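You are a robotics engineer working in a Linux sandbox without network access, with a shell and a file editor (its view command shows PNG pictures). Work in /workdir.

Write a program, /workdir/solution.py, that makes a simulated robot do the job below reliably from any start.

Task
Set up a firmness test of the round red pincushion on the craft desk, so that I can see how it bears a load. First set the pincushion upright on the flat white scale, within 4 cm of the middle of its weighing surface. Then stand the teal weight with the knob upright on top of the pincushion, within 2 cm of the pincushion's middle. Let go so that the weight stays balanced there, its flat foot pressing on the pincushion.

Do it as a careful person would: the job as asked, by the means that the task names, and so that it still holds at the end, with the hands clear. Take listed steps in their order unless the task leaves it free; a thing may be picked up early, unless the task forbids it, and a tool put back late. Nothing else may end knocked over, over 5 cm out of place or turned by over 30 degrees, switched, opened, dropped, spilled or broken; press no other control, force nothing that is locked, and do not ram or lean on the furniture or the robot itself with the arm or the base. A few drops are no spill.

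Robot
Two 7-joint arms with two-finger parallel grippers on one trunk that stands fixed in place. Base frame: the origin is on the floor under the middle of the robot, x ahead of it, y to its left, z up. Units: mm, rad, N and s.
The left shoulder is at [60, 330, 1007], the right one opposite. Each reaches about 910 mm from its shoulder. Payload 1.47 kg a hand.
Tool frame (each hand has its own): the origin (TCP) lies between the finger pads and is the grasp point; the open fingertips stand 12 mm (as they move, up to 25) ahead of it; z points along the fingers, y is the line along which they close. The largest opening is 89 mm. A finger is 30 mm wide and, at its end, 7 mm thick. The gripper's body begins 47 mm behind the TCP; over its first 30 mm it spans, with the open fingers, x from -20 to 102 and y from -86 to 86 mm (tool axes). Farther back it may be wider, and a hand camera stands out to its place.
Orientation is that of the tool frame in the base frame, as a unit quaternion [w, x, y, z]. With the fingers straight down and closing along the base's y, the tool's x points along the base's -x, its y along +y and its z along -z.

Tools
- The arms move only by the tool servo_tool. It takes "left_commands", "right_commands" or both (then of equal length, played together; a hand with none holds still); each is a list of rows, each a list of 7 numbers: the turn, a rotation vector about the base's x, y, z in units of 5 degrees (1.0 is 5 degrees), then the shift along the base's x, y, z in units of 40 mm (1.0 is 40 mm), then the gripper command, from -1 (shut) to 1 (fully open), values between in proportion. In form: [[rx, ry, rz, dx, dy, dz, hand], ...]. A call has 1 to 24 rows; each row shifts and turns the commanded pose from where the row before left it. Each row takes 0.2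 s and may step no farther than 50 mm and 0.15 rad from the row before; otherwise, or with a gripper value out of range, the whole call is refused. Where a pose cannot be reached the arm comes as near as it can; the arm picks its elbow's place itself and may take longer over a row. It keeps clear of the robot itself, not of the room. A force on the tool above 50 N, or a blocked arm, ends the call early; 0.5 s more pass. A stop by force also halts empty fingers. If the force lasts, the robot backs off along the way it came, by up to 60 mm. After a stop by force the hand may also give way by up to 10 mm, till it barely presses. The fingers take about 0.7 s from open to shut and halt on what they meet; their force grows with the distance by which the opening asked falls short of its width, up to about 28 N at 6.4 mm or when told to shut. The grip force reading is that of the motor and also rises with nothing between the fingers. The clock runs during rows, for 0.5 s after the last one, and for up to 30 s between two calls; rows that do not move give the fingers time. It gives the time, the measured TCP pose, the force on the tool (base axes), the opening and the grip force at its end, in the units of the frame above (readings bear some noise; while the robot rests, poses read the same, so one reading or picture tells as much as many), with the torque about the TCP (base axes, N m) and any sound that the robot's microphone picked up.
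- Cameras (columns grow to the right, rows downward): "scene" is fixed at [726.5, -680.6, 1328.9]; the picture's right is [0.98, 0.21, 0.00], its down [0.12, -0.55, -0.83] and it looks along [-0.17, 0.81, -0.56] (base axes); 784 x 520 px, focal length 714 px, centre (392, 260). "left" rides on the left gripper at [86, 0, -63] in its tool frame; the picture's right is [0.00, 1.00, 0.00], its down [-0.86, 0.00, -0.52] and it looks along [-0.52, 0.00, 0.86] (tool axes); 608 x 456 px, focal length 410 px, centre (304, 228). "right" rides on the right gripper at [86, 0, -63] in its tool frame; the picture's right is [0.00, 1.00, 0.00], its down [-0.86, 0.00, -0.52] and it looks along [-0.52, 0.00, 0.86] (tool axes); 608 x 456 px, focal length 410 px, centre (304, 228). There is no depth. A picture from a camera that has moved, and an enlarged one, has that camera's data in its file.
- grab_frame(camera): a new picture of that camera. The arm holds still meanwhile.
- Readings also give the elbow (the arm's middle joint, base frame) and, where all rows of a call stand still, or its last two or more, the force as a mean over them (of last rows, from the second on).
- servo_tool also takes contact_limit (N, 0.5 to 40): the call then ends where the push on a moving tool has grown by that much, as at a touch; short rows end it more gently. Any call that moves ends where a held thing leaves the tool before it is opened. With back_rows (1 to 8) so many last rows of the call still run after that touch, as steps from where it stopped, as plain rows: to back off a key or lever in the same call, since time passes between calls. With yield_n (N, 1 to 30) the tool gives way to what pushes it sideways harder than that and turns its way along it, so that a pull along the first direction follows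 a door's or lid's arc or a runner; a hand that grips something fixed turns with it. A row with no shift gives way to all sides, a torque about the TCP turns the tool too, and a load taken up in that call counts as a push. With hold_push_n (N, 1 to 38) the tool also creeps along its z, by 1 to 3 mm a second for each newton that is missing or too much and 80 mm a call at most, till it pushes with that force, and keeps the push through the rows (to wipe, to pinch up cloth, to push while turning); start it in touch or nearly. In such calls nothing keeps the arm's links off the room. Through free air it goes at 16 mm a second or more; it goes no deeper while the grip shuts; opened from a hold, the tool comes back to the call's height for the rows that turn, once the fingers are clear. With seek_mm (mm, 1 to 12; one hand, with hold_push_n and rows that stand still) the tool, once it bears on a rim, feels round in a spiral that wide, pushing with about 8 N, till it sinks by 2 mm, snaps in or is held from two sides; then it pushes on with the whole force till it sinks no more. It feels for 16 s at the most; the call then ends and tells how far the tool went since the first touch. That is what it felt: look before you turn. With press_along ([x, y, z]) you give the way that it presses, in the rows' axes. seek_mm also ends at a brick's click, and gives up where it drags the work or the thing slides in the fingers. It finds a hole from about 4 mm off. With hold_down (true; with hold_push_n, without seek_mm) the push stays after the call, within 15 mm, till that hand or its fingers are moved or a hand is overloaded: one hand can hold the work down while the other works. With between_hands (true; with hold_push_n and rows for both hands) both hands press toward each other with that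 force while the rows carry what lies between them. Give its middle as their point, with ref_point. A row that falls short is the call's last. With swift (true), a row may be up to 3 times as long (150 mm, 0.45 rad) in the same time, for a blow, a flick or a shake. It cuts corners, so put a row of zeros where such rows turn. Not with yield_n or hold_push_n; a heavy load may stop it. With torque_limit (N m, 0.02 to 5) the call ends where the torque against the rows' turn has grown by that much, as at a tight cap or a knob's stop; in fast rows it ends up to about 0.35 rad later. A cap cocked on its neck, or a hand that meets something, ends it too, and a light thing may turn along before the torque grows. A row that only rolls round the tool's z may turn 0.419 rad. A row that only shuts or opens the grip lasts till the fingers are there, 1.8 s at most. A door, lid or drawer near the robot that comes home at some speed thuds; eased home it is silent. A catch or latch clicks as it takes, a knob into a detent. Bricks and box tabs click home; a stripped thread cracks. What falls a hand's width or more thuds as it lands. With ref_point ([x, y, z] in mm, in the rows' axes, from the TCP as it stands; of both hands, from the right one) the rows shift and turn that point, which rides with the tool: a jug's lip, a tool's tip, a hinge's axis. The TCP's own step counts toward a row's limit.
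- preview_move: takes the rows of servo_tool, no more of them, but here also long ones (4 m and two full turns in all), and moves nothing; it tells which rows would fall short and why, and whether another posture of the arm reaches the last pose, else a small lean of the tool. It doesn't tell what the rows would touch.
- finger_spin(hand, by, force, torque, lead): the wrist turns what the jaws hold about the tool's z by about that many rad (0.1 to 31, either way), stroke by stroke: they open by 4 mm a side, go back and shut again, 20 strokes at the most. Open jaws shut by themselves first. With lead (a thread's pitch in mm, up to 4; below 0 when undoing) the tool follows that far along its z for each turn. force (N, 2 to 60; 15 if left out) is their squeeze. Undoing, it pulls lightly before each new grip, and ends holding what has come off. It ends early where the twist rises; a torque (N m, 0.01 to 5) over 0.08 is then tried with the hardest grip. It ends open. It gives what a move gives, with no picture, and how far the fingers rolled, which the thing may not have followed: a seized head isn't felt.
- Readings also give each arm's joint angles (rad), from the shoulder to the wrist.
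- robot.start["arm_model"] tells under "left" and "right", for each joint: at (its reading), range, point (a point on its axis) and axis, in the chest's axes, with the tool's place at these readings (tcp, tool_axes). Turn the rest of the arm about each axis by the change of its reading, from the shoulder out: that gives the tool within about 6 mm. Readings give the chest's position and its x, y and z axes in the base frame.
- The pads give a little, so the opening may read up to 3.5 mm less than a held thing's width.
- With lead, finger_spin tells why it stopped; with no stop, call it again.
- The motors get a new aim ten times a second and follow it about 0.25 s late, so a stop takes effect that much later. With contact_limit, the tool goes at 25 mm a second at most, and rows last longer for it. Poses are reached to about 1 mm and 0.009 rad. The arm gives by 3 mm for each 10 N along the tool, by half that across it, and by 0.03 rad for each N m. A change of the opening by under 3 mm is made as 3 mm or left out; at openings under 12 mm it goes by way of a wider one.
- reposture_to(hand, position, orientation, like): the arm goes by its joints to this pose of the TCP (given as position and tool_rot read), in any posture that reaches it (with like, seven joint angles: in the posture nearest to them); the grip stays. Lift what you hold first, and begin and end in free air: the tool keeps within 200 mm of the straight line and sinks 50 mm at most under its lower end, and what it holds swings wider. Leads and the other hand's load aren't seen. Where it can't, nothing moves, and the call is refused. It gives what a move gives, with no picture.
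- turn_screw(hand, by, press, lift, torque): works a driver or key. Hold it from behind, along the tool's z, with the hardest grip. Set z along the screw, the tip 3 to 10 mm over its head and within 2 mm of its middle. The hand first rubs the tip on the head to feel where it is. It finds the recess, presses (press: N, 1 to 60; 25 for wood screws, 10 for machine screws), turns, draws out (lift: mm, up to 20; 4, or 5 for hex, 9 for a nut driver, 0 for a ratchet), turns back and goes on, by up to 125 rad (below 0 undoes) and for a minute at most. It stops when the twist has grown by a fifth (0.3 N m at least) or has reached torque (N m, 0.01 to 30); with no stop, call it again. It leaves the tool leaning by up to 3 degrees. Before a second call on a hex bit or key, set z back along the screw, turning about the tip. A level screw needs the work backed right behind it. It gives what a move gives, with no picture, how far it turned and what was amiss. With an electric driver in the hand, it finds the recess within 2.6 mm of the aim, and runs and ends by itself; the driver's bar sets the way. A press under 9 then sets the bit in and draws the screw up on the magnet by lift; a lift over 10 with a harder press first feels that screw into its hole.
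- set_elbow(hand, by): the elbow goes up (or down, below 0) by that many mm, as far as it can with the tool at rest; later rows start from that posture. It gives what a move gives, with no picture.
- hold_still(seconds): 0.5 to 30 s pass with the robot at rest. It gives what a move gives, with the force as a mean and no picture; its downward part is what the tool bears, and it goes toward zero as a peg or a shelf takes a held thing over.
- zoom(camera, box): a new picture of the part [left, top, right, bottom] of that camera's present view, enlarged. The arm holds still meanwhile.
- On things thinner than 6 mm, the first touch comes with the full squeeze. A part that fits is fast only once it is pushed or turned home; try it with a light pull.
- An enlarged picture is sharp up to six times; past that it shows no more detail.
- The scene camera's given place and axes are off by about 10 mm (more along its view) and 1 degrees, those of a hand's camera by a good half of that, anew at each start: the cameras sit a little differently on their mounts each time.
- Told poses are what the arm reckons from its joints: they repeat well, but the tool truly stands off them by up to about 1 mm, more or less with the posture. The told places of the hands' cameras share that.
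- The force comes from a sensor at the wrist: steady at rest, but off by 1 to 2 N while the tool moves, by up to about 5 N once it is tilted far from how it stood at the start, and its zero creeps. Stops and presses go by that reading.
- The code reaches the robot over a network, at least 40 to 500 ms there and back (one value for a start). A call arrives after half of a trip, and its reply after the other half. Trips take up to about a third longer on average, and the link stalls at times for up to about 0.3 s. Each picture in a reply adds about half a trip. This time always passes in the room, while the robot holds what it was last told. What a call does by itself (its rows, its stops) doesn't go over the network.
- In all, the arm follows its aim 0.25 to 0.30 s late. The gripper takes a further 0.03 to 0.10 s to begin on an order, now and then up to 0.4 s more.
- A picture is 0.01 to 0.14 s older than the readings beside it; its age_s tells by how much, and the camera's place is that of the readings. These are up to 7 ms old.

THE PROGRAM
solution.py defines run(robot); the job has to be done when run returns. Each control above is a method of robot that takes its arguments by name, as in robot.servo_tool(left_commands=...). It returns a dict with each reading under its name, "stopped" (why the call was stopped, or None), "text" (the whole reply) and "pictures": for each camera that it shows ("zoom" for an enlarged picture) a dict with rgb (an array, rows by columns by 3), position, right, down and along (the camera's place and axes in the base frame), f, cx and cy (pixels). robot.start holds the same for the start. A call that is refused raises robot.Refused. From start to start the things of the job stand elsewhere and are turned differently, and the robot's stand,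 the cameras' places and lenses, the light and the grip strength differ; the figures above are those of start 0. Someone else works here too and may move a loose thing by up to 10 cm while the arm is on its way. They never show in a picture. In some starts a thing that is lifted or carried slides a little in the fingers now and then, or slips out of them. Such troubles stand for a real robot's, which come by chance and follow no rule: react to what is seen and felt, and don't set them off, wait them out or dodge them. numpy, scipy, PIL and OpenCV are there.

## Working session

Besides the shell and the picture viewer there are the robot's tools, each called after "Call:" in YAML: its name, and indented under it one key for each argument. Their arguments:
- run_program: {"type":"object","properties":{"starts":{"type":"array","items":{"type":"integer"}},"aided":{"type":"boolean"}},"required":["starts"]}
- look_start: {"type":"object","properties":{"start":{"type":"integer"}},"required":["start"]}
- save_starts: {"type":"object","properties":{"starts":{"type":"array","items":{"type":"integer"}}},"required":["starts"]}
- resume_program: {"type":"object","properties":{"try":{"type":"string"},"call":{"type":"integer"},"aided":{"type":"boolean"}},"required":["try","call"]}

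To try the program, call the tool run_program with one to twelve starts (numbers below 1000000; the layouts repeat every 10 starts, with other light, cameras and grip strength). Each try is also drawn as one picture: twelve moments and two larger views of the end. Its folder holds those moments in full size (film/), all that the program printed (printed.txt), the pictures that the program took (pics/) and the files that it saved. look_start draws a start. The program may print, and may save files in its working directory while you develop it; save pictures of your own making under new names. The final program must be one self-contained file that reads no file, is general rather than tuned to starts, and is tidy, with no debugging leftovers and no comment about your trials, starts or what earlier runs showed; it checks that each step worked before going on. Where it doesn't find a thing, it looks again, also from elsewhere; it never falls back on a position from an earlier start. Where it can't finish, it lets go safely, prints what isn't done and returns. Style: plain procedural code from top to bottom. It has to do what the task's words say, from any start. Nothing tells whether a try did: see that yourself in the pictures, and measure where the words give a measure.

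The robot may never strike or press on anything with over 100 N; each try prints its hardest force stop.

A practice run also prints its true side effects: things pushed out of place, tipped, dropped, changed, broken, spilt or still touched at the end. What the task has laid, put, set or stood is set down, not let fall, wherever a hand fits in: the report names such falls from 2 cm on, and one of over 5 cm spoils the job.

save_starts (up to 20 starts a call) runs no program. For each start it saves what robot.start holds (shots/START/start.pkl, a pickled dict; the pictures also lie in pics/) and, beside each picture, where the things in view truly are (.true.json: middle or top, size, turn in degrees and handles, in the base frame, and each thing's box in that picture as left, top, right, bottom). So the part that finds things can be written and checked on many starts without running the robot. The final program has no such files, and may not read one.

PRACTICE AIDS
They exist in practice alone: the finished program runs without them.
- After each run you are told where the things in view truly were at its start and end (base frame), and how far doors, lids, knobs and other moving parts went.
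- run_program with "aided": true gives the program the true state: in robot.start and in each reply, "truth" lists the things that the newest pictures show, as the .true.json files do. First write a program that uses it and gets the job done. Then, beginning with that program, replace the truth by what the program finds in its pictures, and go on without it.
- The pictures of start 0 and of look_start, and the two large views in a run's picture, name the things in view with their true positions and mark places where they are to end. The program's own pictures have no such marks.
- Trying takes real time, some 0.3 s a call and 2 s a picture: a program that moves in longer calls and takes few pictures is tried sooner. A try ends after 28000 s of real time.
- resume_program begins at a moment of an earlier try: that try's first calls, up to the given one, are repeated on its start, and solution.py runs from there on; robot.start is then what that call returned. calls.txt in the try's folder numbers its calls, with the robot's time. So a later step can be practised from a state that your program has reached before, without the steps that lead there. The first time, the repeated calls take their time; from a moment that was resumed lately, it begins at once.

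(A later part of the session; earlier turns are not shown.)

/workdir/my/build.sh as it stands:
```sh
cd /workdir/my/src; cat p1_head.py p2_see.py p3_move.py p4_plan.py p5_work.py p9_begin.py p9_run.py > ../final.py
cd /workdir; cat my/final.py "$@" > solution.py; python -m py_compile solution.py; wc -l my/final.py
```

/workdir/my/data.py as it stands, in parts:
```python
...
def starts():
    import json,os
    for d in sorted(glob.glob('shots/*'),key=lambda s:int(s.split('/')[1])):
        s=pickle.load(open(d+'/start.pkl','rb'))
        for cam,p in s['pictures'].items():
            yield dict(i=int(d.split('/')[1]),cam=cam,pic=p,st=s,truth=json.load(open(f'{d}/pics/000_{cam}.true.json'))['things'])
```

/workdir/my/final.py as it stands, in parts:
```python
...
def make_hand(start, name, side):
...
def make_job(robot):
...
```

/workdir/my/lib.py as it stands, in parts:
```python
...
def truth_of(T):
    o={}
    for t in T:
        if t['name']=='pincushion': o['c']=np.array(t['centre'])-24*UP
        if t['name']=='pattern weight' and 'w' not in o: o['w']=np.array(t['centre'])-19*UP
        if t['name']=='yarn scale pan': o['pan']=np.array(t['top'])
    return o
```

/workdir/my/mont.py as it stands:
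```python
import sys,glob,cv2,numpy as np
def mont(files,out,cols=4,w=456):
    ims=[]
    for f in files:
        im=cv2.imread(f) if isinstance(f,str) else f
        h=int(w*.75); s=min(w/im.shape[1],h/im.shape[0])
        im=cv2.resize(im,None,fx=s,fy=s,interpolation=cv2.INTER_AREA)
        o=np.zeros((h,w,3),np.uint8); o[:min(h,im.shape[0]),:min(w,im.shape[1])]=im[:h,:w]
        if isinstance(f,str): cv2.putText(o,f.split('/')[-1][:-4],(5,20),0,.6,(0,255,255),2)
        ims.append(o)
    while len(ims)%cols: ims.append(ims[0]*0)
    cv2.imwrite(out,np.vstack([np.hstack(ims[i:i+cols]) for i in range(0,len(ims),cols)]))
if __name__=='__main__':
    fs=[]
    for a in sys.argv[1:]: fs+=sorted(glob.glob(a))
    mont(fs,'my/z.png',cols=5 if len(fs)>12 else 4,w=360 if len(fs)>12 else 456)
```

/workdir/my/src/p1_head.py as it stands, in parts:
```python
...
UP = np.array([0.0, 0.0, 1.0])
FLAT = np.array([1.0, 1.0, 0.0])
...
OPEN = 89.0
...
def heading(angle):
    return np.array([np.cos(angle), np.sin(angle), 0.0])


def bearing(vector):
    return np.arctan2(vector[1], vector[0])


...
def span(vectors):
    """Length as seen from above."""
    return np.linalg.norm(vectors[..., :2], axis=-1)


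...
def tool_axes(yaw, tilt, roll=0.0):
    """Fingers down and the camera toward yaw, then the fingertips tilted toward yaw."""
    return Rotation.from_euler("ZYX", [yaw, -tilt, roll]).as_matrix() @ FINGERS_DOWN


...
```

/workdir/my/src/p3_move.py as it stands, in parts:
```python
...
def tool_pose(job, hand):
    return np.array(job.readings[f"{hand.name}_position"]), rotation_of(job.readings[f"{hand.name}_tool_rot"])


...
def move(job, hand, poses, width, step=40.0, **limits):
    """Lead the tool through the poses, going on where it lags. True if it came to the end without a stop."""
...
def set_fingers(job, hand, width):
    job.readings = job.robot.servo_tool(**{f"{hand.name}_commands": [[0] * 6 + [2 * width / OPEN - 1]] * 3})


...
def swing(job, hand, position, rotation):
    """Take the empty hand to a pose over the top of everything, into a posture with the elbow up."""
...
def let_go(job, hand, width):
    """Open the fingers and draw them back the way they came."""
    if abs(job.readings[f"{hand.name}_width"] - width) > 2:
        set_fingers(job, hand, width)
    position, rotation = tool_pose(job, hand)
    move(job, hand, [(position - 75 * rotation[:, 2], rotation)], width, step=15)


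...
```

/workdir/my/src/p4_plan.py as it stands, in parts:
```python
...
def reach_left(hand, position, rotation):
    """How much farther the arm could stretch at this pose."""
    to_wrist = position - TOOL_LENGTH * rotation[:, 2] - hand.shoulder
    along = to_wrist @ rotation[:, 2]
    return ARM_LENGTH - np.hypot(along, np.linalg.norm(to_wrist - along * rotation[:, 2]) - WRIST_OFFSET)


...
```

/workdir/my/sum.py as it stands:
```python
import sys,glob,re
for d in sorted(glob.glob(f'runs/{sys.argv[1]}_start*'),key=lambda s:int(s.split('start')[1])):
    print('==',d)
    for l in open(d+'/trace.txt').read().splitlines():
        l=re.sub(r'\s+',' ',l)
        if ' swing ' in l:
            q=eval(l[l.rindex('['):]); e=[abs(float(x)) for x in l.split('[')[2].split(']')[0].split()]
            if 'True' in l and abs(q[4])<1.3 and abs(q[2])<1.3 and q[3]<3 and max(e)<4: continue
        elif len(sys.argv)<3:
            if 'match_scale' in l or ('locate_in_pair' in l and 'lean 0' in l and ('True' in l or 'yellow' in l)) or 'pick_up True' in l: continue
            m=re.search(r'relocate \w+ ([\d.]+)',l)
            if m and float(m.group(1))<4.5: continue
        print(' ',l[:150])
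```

```bash
cd /workdir; export OMP_NUM_THREADS=1 OPENBLAS_NUM_THREADS=1; python my/sum.py 009; cat runs/009_start2/printed.txt; ls runs/009_start2 runs/009_start2/pics; cat my/lib.py; cat my/data.py; ls my runs
```

```text
== runs/009_start2
  [18s #13] first_feasible 7 plans #0 right tilt [13. 40. 0.]->[39. 40. 0.] left 0 merit 75 75 to [630. 132. 807.]
  [24s #17] relocate red 59.4 [ 914. -109. 759.]
  [24s #17] pick_up False w 88.8 f 0.0
  [37s #29] first_feasible 0 plans none
  [37s #29] first_feasible 0 plans none
== runs/009_start5
  [22s #13] first_feasible 5 plans #0 left tilt [-30. 55. -0.]->[-17. 55. 0.] left 0 merit 66 75 to [845. 87. 808.]
  [29s #17] relocate red 61.4 [ 857. -130. 760.]
  [29s #17] pick_up False w 88.8 f 0.0
  [50s #31] first_feasible 0 plans none
  [54s #33] first_feasible 7 plans #0 right tilt [14. 35. 0.]->[19. 35. -0.] left 0 merit 74 75 to [ 697. -110. 790.]
  [70s #41] set_down True [-0.4, 0.5, 2.4]
  [86s #54] first_feasible 7 plans #0 left tilt [-35. 35. 0.]->[-17. 35. -0.] left 0 merit 75 75 to [845. 87. 808.]
  [106s #64] set_down True [0.7, -0.1, 3.6]
  [129s #82] first_feasible 9 plans #0 left tilt [-45. 50. 0.]->[-17. 50. -0.] left 0 merit 75 75 to [840. 90. 872.]
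  [157s #97] locate_in_pair teal False [835. 62. 846.] lean 0 dir 0
  [170s #106] locate_in_pair teal True [782. -79. 787.] lean 123 dir 94
  [176s #109] first_feasible 54 plans #0 right tilt [69. 30. 0.]->[19. 30. 0.] left 123 merit 67 75 to [ 679. -118. 793.]
  [194s #117] set_down True [0.0, 0.0, 4.2]
  [215s #132] locate_in_pair teal True [ 684. -117. 786.] lean 127 dir 44
  [221s #135] first_feasible 1 plans #0 right tilt [44. -5. 0.]->[19. 65. -0.] left 57 merit 71 75 to [ 677. -119. 787.]
  [228s #139] relocate teal 5.1 [ 681. -121. 787.]
  [239s #143] set_down True [0.2, 0.9, -1.0]
  [262s #159] first_feasible 10 plans #0 left tilt [-36. 35. 0.]->[-17. 35. -0.] left 0 merit 75 75 to [843. 89. 874.]
  [293s #178] first_feasible 3 plans #0 right tilt [18. 60. -0.]->[28. 60. 0.] left 0 merit 75 60 to [838. 82. 870.]
  [321s #193] locate_in_pair teal False [852. 37. 845.] lean 0 dir 0
  [334s #203] locate_in_pair teal True [ 867. -104. 786.] lean 127 dir 43
  [334s #204] first_feasible 16 plans #0 right tilt [46. 60. 0.]->[18. 60. 0.] left 127 merit 67 75 to [ 680. -127. 788.]
  [354s #213] set_down True [0.2, 0.4, 2.3]
  [378s #228] locate_in_pair teal True [ 687. -123. 786.] lean 128 dir 17
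  [383s #231] first_feasible 1 plans #0 right tilt [17. -5. 0.]->[18. 65. -0.] left 58 merit 75 75 to [ 679. -125. 787.]
  [389s #235] relocate teal 5.3 [ 682. -125. 787.]
  [401s #239] set_down True [0.5, 0.4, -2.9]
  [424s #255] first_feasible 10 plans #0 left tilt [-36. 35. 0.]->[-17. 35. -0.] left 0 merit 75 75 to [844. 89. 873.]
  [445s #266] set_down True [0.2, 0.2, 1.8]
== runs/009_start7
  [16s #9] locate_in_pair teal False [ 677. -202. 754.] lean 0 dir 0
  [18s #13] first_feasible 16 plans #0 right tilt [18. 30. -0.]->[29. 30. 0.] left 0 merit 75 75 to [755. 57. 809.]
  [23s #17] relocate red 58.8 [ 822. -122. 760.]
  [23s #17] pick_up False w 88.8 f 0.1
  [35s #30] first_feasible 9 plans #0 right tilt [15. 30. -0.]->[29. 30. -0.] left 0 merit 75 75 to [750. 57. 809.]
  [53s #40] set_down True [0.3, -0.2, 3.5]
  [72s #58] first_feasible 17 plans #0 left tilt [-41. 30. -0.]->[-21. 30. -0.] left 0 merit 75 75 to [750. 59. 873.]
  [97s #75] first_feasible 19 plans #0 left tilt [-23. 30. 0.]->[-22. 30. -0.] left 0 merit 75 75 to [749. 58. 872.]
  [117s #91] first_feasible 19 plans #0 left tilt [-24. 30. -0.]->[-22. 30. -0.] left 0 merit 75 75 to [748. 58. 873.]
  [136s #107] first_feasible 19 plans #0 left tilt [-23. 30. 0.]->[-22. 30. 0.] left 0 merit 75 75 to [749. 59. 873.]
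  [151s #116] set_down True [0.6, 0.2, 2.3]
The pincushion is no longer where it was; looking again.
Not done: the pincushion is not known to stand on the scale, and the teal weight is not known to stand on the pincushion: no hand can take the pincushion to the scale.
runs/009_start2:
calls.txt
film
film.png
log.pkl
pics
printed.txt
solution.py
trace.txt

runs/009_start2/pics:
000_left.json
000_left.png
000_right.json
000_right.png
000_scene.json
000_scene.png
007_right.json
007_right.png
011_right.json
011_right.png
015_right.json
015_right.png
021_right.json
021_right.png
027_right.json
027_right.png
032_right.json
032_right.png
035_right.json
035_right.png
import sys,pickle,glob,json,time; sys.path.insert(0,'my')
from data import R_of
import data
from mont import mont
for f in ('p1_head','p2_see','p3_move','p4_plan','p5_work','p9_begin','p9_run'): exec(compile(open(f'my/src/{f}.py').read(),f,'exec'))
rotation_of=R_of
np.set_printoptions(precision=1,suppress=True,linewidth=170)
def truth_of(T):
    o={}
    for t in T:
        if t['name']=='pincushion': o['c']=np.array(t['centre'])-24*UP
        if t['name']=='pattern weight' and 'w' not in o: o['w']=np.array(t['centre'])-19*UP
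        if t['name']=='yarn scale pan': o['pan']=np.array(t['top'])
    return o
import pickle,glob,numpy as np
from scipy.spatial.transform import Rotation as Rot
def R_of(q): return Rot.from_quat([q[1],q[2],q[3],q[0]]).as_matrix()
def views(path):
    L=pickle.load(open(path,'rb')); st=None
    for i,(n,k,o) in enumerate(L):
        if 'left_position' in o: st=o
        for cam,p in o.get('pictures',{}).items():
            yield dict(i=i,cam=cam,pic=p,st=st,truth=o.get('truth'),n=n)
def starts():
    import json,os
    for d in sorted(glob.glob('shots/*'),key=lambda s:int(s.split('/')[1])):
        s=pickle.load(open(d+'/start.pkl','rb'))
        for cam,p in s['pictures'].items():
            yield dict(i=int(d.split('/')[1]),cam=cam,pic=p,st=s,truth=json.load(open(f'{d}/pics/000_{cam}.true.json'))['things'])
my:
G.pkl
aided1.py
build.sh
cal.pkl
cal.py
cal2.py
cal3.py
data.py
dbg.py
drop.py
e1.py
e2.py
e3.py
e4.py
e5.py
e6.py
final.py
lib.py
lib0.py
log_wrap.py
m_left_0.png
m_left_10.png
m_right_0.png
m_right_10.png
m_scene_0.png
m_scene_10.png
mont.py
src
sum.py
t1.py
t2.py
t3.py
t4.py
z.png

runs:
002_start0
003_start0
004_start1
005_start1
005_start10
005_start2
005_start3
005_start4
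005_start5
005_start6
005_start7
005_start8
005_start9
006_start0
007_start4
007_start6
008_start20
008_start21
008_start22
008_start23
008_start24
008_start25
008_start26
008_start27
008_start28
008_start29
009_start2
009_start5
009_start7
```

```bash
cd /workdir; export OMP_NUM_THREADS=1 OPENBLAS_NUM_THREADS=1; cat runs/009_start2/trace.txt | cut -c1-170; python my/mont.py 'runs/009_start2/pics/0[0-3]*_right.png'; cat runs/009_start2/calls.txt | cut -c1-160
```

```text
[0s #0] match_scale [655. 135. 818.] 87 in 0.86 out 0.40
[5s #1] swing left True [-0.  0. -0.] [0.3, -0.6, 0.0, 2.2, 0.0, 1.5, 0.3]
[9s #2] swing right True [-0. -0. -0.] [0.3, -0.6, -0.0, 2.2, -0.0, 1.5, 0.3]
[12s #4] swing right True [-1. -1.  1.] [0.1, 0.6, 0.0, 1.4, 0.1, 0.5, -0.2]
[15s #8] swing right True [0. 0. 0.] [0.5, 0.7, -0.2, 1.4, -0.0, 0.4, 0.2]
[15s #9] locate_in_pair red True [ 867. -144.  758.] lean 0 dir 0
[18s #11] swing right True [ 1. -0. -1.] [0.6, 0.5, 0.0, 1.2, -0.0, 1.0, 0.0]
[18s #12] match_scale [630. 150. 776.] 90 in 0.93 out 0.61
[18s #13] first_feasible 7 plans #0 right tilt [13. 40.  0.]->[39. 40.  0.] left 0 merit 75 75 to [630. 132. 807.]
[22s #15] swing right True [-0. -0.  1.] [0.2, 0.7, 0.0, 1.6, -0.0, 0.1, 0.0]
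[24s #17] relocate red 59.4 [ 914. -109.  759.]
[24s #17] pick_up False w 88.8 f 0.0
[29s #21] swing right True [ 1. -0.  0.] [0.1, 0.7, 0.1, 1.4, 0.0, 0.2, -0.2]
[34s #25] swing right True [ 0. -0. -0.] [0.6, 0.8, -0.2, 1.3, -0.0, 0.2, 0.2]
[34s #26] locate_in_pair red True [939. -88. 758.] lean 0 dir 0
[37s #28] swing right True [ 1. -0. -0.] [0.7, 0.5, 0.0, 1.4, -0.0, 0.9, 0.0]
[37s #29] match_scale [630. 150. 776.] 90 in 0.93 out 0.48
[37s #29] first_feasible 0 plans none
[37s #29] first_feasible 0 plans none
[45s #30] swing right True [1. 0. 0.] [0.3, -0.6, 0.0, 2.2, 0.0, 1.5, 0.3]
1 5.0 s reposture_to
2 8.8 s reposture_to
3 11.0 s reposture_to
4 11.8 s servo_tool
5 11.8 s grab_frame
6 12.9 s servo_tool
7 14.2 s reposture_to
8 15.3 s servo_tool
9 15.3 s grab_frame
10 16.3 s servo_tool
11 18.5 s reposture_to
12 18.6 s grab_frame
13 18.9 s preview_move
14 20.6 s reposture_to
15 22.4 s servo_tool
16 23.9 s servo_tool
17 24.0 s grab_frame
18 25.9 s servo_tool
19 27.1 s servo_tool
20 28.1 s reposture_to
21 29.1 s servo_tool
22 29.2 s grab_frame
23 30.1 s servo_tool
24 32.3 s reposture_to
25 33.9 s servo_tool
26 34.0 s grab_frame
27 35.1 s servo_tool
28 37.4 s reposture_to
29 37.4 s grab_frame
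30 44.9 s reposture_to
```

View /workdir/runs/009_start2/film.png

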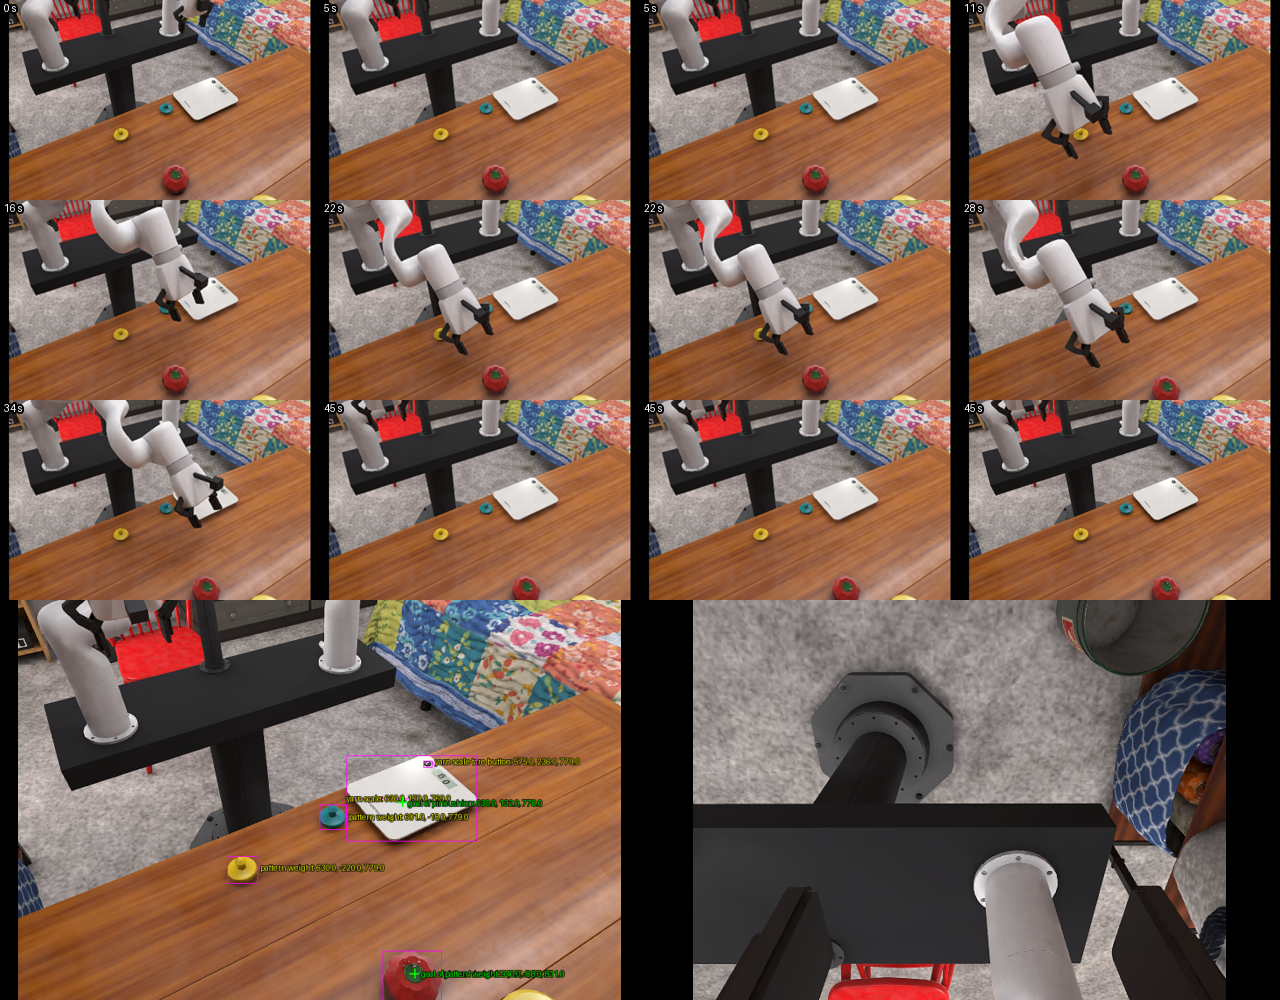

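```bash
cd /workdir; export OMP_NUM_THREADS=1 OPENBLAS_NUM_THREADS=1; cat > my/e7.py <<'E'
exec(open('my/lib.py').read())
for v in data.starts():
    if v['cam']!='scene': continue
    st=v['st']; T=truth_of(v['truth'])
    H=[make_hand(st,'left',1),make_hand(st,'right',-1)]
    print(v['i'],H[0].shoulder, {k:(np.round(p).tolist(),[int(span(p-h.shoulder)) for h in H]) for k,p in T.items()})
E
python my/e7.py; grep -h -B3 -A5 "pick_up False" runs/00[6-9]*/trace.txt | grep -E "locate_in_pair (red|teal) True|relocate|pick_up False" | cut -c1-100 | head -60; grep -h "pick_up True" runs/00[6-9]*/trace.txt | awk '{print $6,$8}' | sort -n | tr '\n' ';'
```

```text
0 [  60.  330. 1007.] {'c': ([852.0, -33.0, 760.0], [871, 845]), 'pan': ([700.0, 115.0, 778.0], [675, 779]), 'w': ([618.0, -213.0, 760.0], [778, 570])}
1 [  60.  330. 1007.] {'c': ([867.0, -17.0, 760.0], [878, 865]), 'pan': ([700.0, 295.0, 778.0], [640, 894]), 'w': ([633.0, 153.0, 760.0], [599, 749])}
2 [  60.   329.9 1007. ] {'c': ([868.0, -145.0, 760.0], [937, 828]), 'pan': ([630.0, 132.0, 778.0], [603, 733]), 'w': ([601.0, -18.0, 760.0], [643, 624])}
3 [  60.2  330.  1006.9] {'c': ([805.0, -59.0, 760.0], [840, 792]), 'pan': ([700.0, 136.0, 778.0], [668, 791]), 'w': ([678.0, -306.0, 760.0], [886, 618])}
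4 [  60.1  329.9 1007. ] {'c': ([556.0, 737.0, 760.0], [641, 1176]), 'pan': ([452.0, 638.0, 778.0], [498, 1044]), 'w': ([501.0, 325.0, 760.0], [440, 789])}
5 [  59.7  330.1 1007. ] {'c': ([805.0, -96.0, 760.0], [858, 781]), 'pan': ([844.0, 82.0, 778.0], [822, 885]), 'w': ([667.0, -269.0, 760.0], [853, 610])}
6 [  59.9  330.1 1006.8] {'c': ([841.0, -79.0, 760.0], [881, 820]), 'pan': ([824.0, 132.0, 778.0], [789, 892]), 'w': ([770.0, -298.0, 760.0], [948, 710])}
7 [  60.   330.1 1006.9] {'c': ([764.0, -108.0, 760.0], [829, 738]), 'pan': ([750.0, 54.0, 778.0], [743, 789]), 'w': ([667.0, -200.0, 760.0], [805, 620])}
8 [  60.   329.9 1007. ] {'c': ([813.0, 66.0, 760.0], [797, 850]), 'pan': ([700.0, 223.0, 778.0], [648, 845]), 'w': ([707.0, -44.0, 760.0], [747, 707])}
9 [  59.9  330.1 1007. ] {'c': ([898.0, -147.0, 760.0], [964, 857]), 'pan': ([748.0, 82.0, 778.0], [731, 801]), 'w': ([732.0, -356.0, 760.0], [960, 672])}
10 [  60.   330.1 1007. ] {'c': ([852.0, -33.0, 760.0], [871, 845]), 'pan': ([700.0, 115.0, 778.0], [675, 779]), 'w': ([618.0, -213.0, 760.0], [778, 570])}
11 [  60.   330.1 1006.9] {'c': ([867.0, -17.0, 760.0], [878, 865]), 'pan': ([700.0, 295.0, 778.0], [640, 894]), 'w': ([633.0, 153.0, 760.0], [599, 749])}
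12 [  60.1  330.  1006.9] {'c': ([868.0, -145.0, 760.0], [937, 828]), 'pan': ([630.0, 132.0, 778.0], [603, 733]), 'w': ([601.0, -18.0, 760.0], [643, 624])}
13 [  60.   330.1 1006.9] {'c': ([805.0, -59.0, 760.0], [840, 792]), 'pan': ([700.0, 136.0, 778.0], [668, 791]), 'w': ([678.0, -306.0, 760.0], [886, 618])}
14 [  60.3  330.  1007. ] {'c': ([556.0, 737.0, 760.0], [641, 1176]), 'pan': ([452.0, 638.0, 778.0], [498, 1044]), 'w': ([501.0, 325.0, 760.0], [440, 789])}
15 [  60.2  330.1 1007.2] {'c': ([805.0, -96.0, 760.0], [858, 780]), 'pan': ([844.0, 82.0, 778.0], [822, 885]), 'w': ([667.0, -269.0, 760.0], [852, 609])}
16 [  60.   329.9 1007. ] {'c': ([841.0, -79.0, 760.0], [881, 820]), 'pan': ([824.0, 132.0, 778.0], [789, 892]), 'w': ([770.0, -298.0, 760.0], [947, 710])}
17 [  60.   330.  1007.1] {'c': ([764.0, -108.0, 760.0], [829, 738]), 'pan': ([750.0, 54.0, 778.0], [743, 789]), 'w': ([667.0, -200.0, 760.0], [805, 620])}
18 [  59.8  330.2 1006.8] {'c': ([813.0, 66.0, 760.0], [798, 850]), 'pan': ([700.0, 223.0, 778.0], [649, 845]), 'w': ([707.0, -44.0, 760.0], [747, 707])}
19 [  60.   329.9 1007. ] {'c': ([898.0, -147.0, 760.0], [964, 857]), 'pan': ([748.0, 82.0, 778.0], [731, 801]), 'w': ([732.0, -356.0, 760.0], [960, 672])}
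[28s #17] relocate red 79.3 [622. 692. 758.]
[28s #17] pick_up False w 88.8 f 0.0
[41s #26] locate_in_pair red True [621. 694. 759.] lean 0
[69s #44] relocate teal 92.4 [ 619. -122.  759.]
[69s #44] pick_up False w 40.3 f 0.0
[76s #50] locate_in_pair red True [700. 114. 776.] lean 0
[30s #17] pick_up False w 88.7 f 0.3
[46s #27] locate_in_pair red True [791.  -7. 759.] lean 0
[71s #41] relocate red 61.4 [684. -45. 758.]
[71s #41] pick_up False w 88.8 f 0.1
[81s #50] locate_in_pair red True [683. -45. 758.] lean 0
[23s #17] relocate red 57.8 [759.  47. 757.]
[23s #17] pick_up False w 88.8 f 0.2
[31s #26] locate_in_pair red True [760.  46. 759.] lean 0
[31s #26] locate_in_pair teal True [708. -44. 761.] lean 0
[30s #19] relocate red 87.8 [ 814. -170.  758.]
[30s #19] pick_up False w 88.8 f 0.1
[39s #28] locate_in_pair red True [ 814. -170.  759.] lean 0
[24s #17] relocate red 59.4 [ 914. -109.  759.]
[24s #17] pick_up False w 88.8 f 0.0
[34s #26] locate_in_pair red True [939. -88. 758.] lean 0 dir 0
[29s #17] relocate red 61.4 [ 857. -130.  760.]
[29s #17] pick_up False w 88.8 f 0.0
[44s #27] locate_in_pair red True [ 857. -130.  759.] lean 0 dir 0
[23s #17] relocate red 58.8 [ 822. -122.  760.]
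[23s #17] pick_up False w 88.8 f 0.1
[32s #26] locate_in_pair red True [ 823. -122.  760.] lean 0 dir 0
18.3 27.7;18.3 28.0;18.3 28.1;18.3 28.2;18.4 28.5;18.5 27.7;18.6 23.5;18.7 23.7;18.7 27.9;18.8 27.8;18.9 22.9;19.1 22.9;19.2 28.4;19.4 28.1;19.5 21.5;19.5 28.2;19.6 27.8;19.6 28.1;19.9 28.1;20.1 20.9;20.1 27.4;20.1 27.7;20.1 27.7;20.1 27.8;20.1 27.9;20.1 28.0;50.1 27.8;50.1 27.8;50.4 27.5;53.7 27.8;57.6 11.6;57.9 10.7;57.9 12.1;58.0 10.1;58.3 13.2;58.3 9.9;58.5 10.6;58.5 9.7;58.7 9.8;58.8 10.2;58.8 12.2;58.8 12.6;58.8 13.3;59.1 11.5;59.1 11.7;59.2 12.8;59.2 8.6;59.7 12.4;60.1 10.9;
```

```bash
cd /workdir; cat > my/x1.py <<'E'


import pickle
np.set_printoptions(precision=1, suppress=True, linewidth=170)
def run(robot):
    log = pickle.load(open('/workdir/runs/009_start2/log.pkl','rb'))
    class R:
        start = log[0][2]; Refused = robot.Refused
        def __getattr__(s, n): return getattr(robot, n)
    job = make_job(R()); job.readings = robot.hold_still(seconds=0.5); job.desk = 760.0
    hand = job.hands[1]
    def truth():
        for t in robot.grab_frame(camera='right')['truth']:
            if t['name'] == 'pincushion': return np.array(t['centre']), t
    c, t = truth(); print(t)
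    for k,(off, sq) in enumerate([(None, 16), (20, 16), (25, 16), (28, 16), (31, 14), (34, 12)]):
        out = heading(bearing(c - hand.shoulder)); rot = tool_axes(bearing(out), np.radians(59))
        p = c * FLAT + UP * (760 + 28)
        if off is None:
            short = 0
            while reach_left(hand, p - short * out, rot) < 1: short += 1
            off = short - 24
        p = p - (off + 24) * out
        print('dist', span(c - hand.shoulder), 'off', off, 'spare', reach_left(hand, p, rot))
        if k == 0: swing(job, hand, p - 130 * rot[:, 2], rot)
        ok = move(job, hand, [(p - 40 * rot[:, 2], rot)], OPEN, step=20)
        ok = move(job, hand, [(p, rot)], OPEN, step=8, contact_limit=5)
        print(' at', ok, tool_pose(job, hand)[0] - p, job.readings['stopped'])
        chord = 2 * np.sqrt(38.8 ** 2 - off ** 2); w = chord - sq
        set_fingers(job, hand, w)
        c1, t = truth()
        print(' shut', w, job.readings['right_width'], job.readings['right_grip_force'], 'moved out', (c1 - c) @ out, c1[2], job.readings['right_wrist_force'])
        move(job, hand, [(p - 25 * out + 2 * UP, rot)], w, step=5)
        c2, t = truth()
        print(' pulled', job.readings['right_width'], job.readings['right_grip_force'], 'moved out', (c2 - c) @ out, c2[2], job.readings['right_wrist_force'])
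        set_fingers(job, hand, OPEN)
        c3, t = truth()
        print(' open moved out', (c3 - c) @ out, c3[2], {k: v for k, v in t.items() if 'turn' in k or 'tilt' in k})
        c = c3
    let_go(job, hand, OPEN)
E
bash my/build.sh my/x1.py
```

```text
969 my/final.py
```

Call:
resume_program:
  try: "009_start2"
  call: 26
  aided: true

```text
start 2: the program ran to its end; ended at 94 s after 54 calls; force stops 0; side effects: none; picture: runs/010_start2/film.png
truly, at the start (base frame, mm): pincushion middle [868.0, -145.0, 784.0], turned -10.0 degrees; yarn scale pan top [630.0, 132.0, 778.0], turned -180.0 degrees; pattern weight middle [601.0, -18.0, 779.0], turned -166.0 degrees; yarn scale tare button middle [575.0, 236.0, 779.0], slid to -0.0 (shut 0.0, open 2.0); yarn scale middle [630.0, 150.0, 769.0], turned -180.0 degrees; pattern weight middle [630.0, -220.0, 779.0], turned 0.0 degrees
truly, at the end (base frame, mm): pincushion middle [911.0, -98.0, 784.0], turned -13.0 degrees; yarn scale pan top [630.0, 132.0, 778.0], turned -180.0 degrees; pattern weight middle [601.0, -18.0, 779.0], turned -166.0 degrees; pattern weight middle [630.0, -220.0, 779.0], turned 0.0 degrees; yarn scale middle [630.0, 150.0, 769.0], turned -180.0 degrees; pincushion stand middle [1075.0, 0.0, 794.0], turned 0.0 degrees; pin pillow middle [1065.0, -300.0, 791.0]; yarn scale tare button middle [575.0, 236.0, 779.0], slid to -0.0 (shut 0.0, open 2.0)
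truly, parts that move: yarn scale tare button slides from 0 (shut) to 2 (open) mm: -0 at the start, -0 to -0 on the way, -0 at the end
{'name': 'pincushion', 'centre': [940.0, -88.0, 784.0], 'size': [72.0, 72.0, 48.0], 'yaw': -8.0, 'tilt': 0, 'foot_top_z': [760.0, 808.0]}
dist 912.6951352998437 off 10 spare 1.8523816123965844
 at True [ 0.8 -0.2  1.1] None
 shut 58.978396888703884 60.8 4.1 moved out 0.964177375297281 784.0 [-0.2, -0.4, 1.4]
 pulled 60.4 3.2 moved out -24.731807070040233 784.0 [0.4, 0.0, 0.5]
 open moved out -24.731807070040233 784.0 {'tilt': 0}
dist 887.9635183947593 off 20 spare 35.489535654917404
 at True [ 0.4 -0.6  0.3] None
 shut 50.496315687412334 53.2 7.2 moved out -0.2658893018789965 784.0 [0.8, 0.0, 1.2]
 pulled 52.8 6.0 moved out -24.997310745521055 785.0 [0.2, 0.0, -0.4]
 open moved out -24.03330717750572 784.0 {'tilt': 0}
dist 863.9304428019655 off 25 spare 63.50964348817013
 at True [ 0.4  0.8 -0.5] None
 shut 43.344418440153234 43.6 0.1 moved out 5.351356742338751 784.0 [0.2, 0.0, 0.2]
 pulled 43.6 0.0 moved out 5.351356742338751 784.0 [0.0, -0.1, 0.1]
 open moved out 5.351356742338751 784.0 {'tilt': 0}
dist 869.2820083264119 off 28 spare 61.243783944180905
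 at True [-0.1 -0.3  0.4] None
 shut 37.71927028543853 38.4 2.4 moved out 5.085921435912079 784.0 [0.0, -0.5, 0.6]
 pulled 37.2 0.1 moved out 5.085921435912079 784.0 [0.3, 0.0, 0.1]
 open moved out 5.085921435912079 784.0 {'tilt': 0}
dist 874.3680060477968 off 31 spare 59.23325160280467
 at True [-0.6 -0.   0.2] None
 shut 32.66647619008746 32.9 0.6 moved out 4.121948624688109 784.0 [0.2, 0.1, 0.3]
 pulled 32.9 0.0 moved out 4.121948624688109 784.0 [0.2, 0.0, 0.3]
 open moved out 4.121948624688109 784.0 {'tilt': 0}
dist 878.4899601019923 off 34 spare 58.151670221723634
 at True [ 0.2 -1.  -1. ] None
 shut 25.386628625753346 25.6 0.1 moved out 3.5912761024994726 784.0 [0.3, 0.0, 0.2]
 pulled 25.6 0.1 moved out 3.5912761024994726 784.0 [0.2, 0.1, 0.2]
 open moved out 3.5912761024994726 784.0 {'tilt': 0}
```

```bash
cd /workdir; python - <<'E'
s=open('my/x1.py').read()
i=s.index("    for k,(off")
s=s[:i]+'''    for k,(off, deep) in enumerate([(10, 3), (18, 3), (22, 3), (26, 3), (30, 3), (33, 3)]):
        out = heading(bearing(c - hand.shoulder)); rot = tool_axes(bearing(out), np.radians(59))
        p = c * FLAT + UP * (808) - off * out - rot @ [-15, 0, 25]
        print('dist', span(c - hand.shoulder), 'off', off, 'spare', reach_left(hand, p, rot))
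        if k == 0: swing(job, hand, p - 130 * rot[:, 2], rot)
        ok = move(job, hand, [(p + 20 * UP, rot)], 0, step=20)
        ok = move(job, hand, [(p - 20 * UP, rot)], 0, step=3, contact_limit=2)
        q = tool_pose(job, hand)[0]
        c1, t = truth()
        print(' at', ok, q - p, job.readings['stopped'], job.readings['right_wrist_force'], 'moved out', (c1 - c) @ out, c1[2], t['tilt'])
        move(job, hand, [(q - UP * deep, rot), (q - UP * deep - 20 * out, rot)], 0, step=4)
        c2, t = truth()
        print(' pulled', 'moved out', (c2 - c) @ out, c2[2], t['tilt'], job.readings['right_wrist_force'])
        move(job, hand, [(p + 20 * UP - 20 * out, rot)], 0, step=6)
        c3, t = truth()
        print(' open moved out', (c3 - c) @ out, c3[2], t['tilt'])
        c = c3
    let_go(job, hand, OPEN)
'''
open('my/x2.py','w').write(s)
E
bash my/build.sh my/x2.py
```

```text
969 my/final.py
```

Call:
resume_program:
  try: "009_start2"
  call: 26
  aided: true

```text
start 2: the program ran to its end; ended at 85 s after 49 calls; force stops 0; side effects: none; picture: runs/011_start2/film.png
truly, at the start (base frame, mm): pincushion middle [868.0, -145.0, 784.0], turned -10.0 degrees; yarn scale pan top [630.0, 132.0, 778.0], turned -180.0 degrees; pattern weight middle [601.0, -18.0, 779.0], turned -166.0 degrees; yarn scale tare button middle [575.0, 236.0, 779.0], slid to -0.0 (shut 0.0, open 2.0); yarn scale middle [630.0, 150.0, 769.0], turned -180.0 degrees; pattern weight middle [630.0, -220.0, 779.0], turned 0.0 degrees
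truly, at the end (base frame, mm): pincushion middle [936.0, -90.0, 784.0], turned -13.0 degrees; yarn scale pan top [630.0, 132.0, 778.0], turned -180.0 degrees; pattern weight middle [630.0, -220.0, 779.0], turned 0.0 degrees; pincushion stand middle [1075.0, 0.0, 794.0], turned 0.0 degrees; pin pillow middle [1065.0, -300.0, 791.0]; yarn scale middle [630.0, 150.0, 769.0], turned -180.0 degrees; yarn scale tare button middle [575.0, 236.0, 779.0], slid to -0.0 (shut 0.0, open 2.0); pin tin middle [1175.0, -115.0, 803.0], turned -90.0 degrees; thread spool middle [1190.0, -247.0, 806.0], turned -30.0 degrees; wooden cubby middle [1200.0, -9.0, 902.0], turned 0.0 degrees; thread spool middle [1190.0, -291.0, 801.0], turned 131.0 degrees
truly, parts that move: yarn scale tare button slides from 0 (shut) to 2 (open) mm: -0 at the start, -0 to -0 on the way, -0 at the end
{'name': 'pincushion', 'centre': [940.0, -88.0, 784.0], 'size': [72.0, 72.0, 48.0], 'yaw': -8.0, 'tilt': 0, 'foot_top_z': [760.0, 808.0]}
dist 912.6951352998437 off 10 spare 1.2558565779662558
 at False [ 0.3 -0.6 -0.9] stopped in row 9 (right hand): the force on the tool changed by as much as was asked; the commanded pose now lies on the row's line, as far along as the tool got [-0.6, -0.2, 0.9] moved out -0.2652583438175815 784.0 0
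 pulled moved out -5.3514035641215685 783.0 0 [-1.3, 0.2, 3.1]
 open moved out -5.3514035641215685 784.0 0
dist 907.3439314835362 off 18 spare 14.404721253708317
 at False [-0. -0. -1.] stopped in row 10 (right hand): the force on the tool changed by as much as was asked; the commanded pose now lies on the row's line, as far along as the tool got [-0.1, 0.0, 0.3] moved out 0.0 784.0 0
 pulled moved out -7.279709237929533 789.0 12 [0.2, 0.5, 2.5]
 open moved out -1.4935901954887216 784.0 0
dist 905.8518697888745 off 22 spare 19.8110762599091
 at False [ 0.  -0.2 -0.9] stopped in row 9 (right hand): the force on the tool changed by as much as was asked; the commanded pose now lies on the row's line, as far along as the tool got [0.0, 0.0, 0.3] moved out 0.26284650718388824 784.0 0
 pulled moved out -9.209231970724202 791.0 16 [0.2, 0.3, 1.9]
 open moved out -3.8593506472695225 784.0 0
dist 901.9931319028987 off 26 spare 27.54456001754113
 at False [ 0.3 -0.4 -1.4] stopped in row 10 (right hand): the force on the tool changed by as much as was asked; the commanded pose now lies on the row's line, as far along as the tool got [0.1, 0.1, 0.3] moved out 0.964530625820394 784.0 0
 pulled moved out -11.40174978749963 794.0 22 [0.1, 0.2, 1.3]
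 open moved out 2.8935918774611817 784.0 0
dist 904.8870703021455 off 30 spare 28.632740270749878
 at False [-0.3 -0.8 -1.6] stopped in row 9 (right hand): the force on the tool changed by as much as was asked; the commanded pose now lies on the row's line, as far along as the tool got [0.1, -0.2, 0.4] moved out 0.0 784.0 0
 pulled moved out -12.36651552139375 795.0 23 [0.2, -0.2, 1.0]
 open moved out 3.420537326239505 784.0 0
dist 908.308323203085 off 33 spare 28.218305083964765
 at False [-0.5 -0.7 -1.4] stopped in row 10 (right hand): the force on the tool changed by as much as was asked; the commanded pose now lies on the row's line, as far along as the tool got [-0.5, -0.4, 0.8] moved out 0.0 784.0 0
 pulled moved out 0.0 784.0 0 [0.3, -0.1, 0.2]
 open moved out 0.0 784.0 0
```

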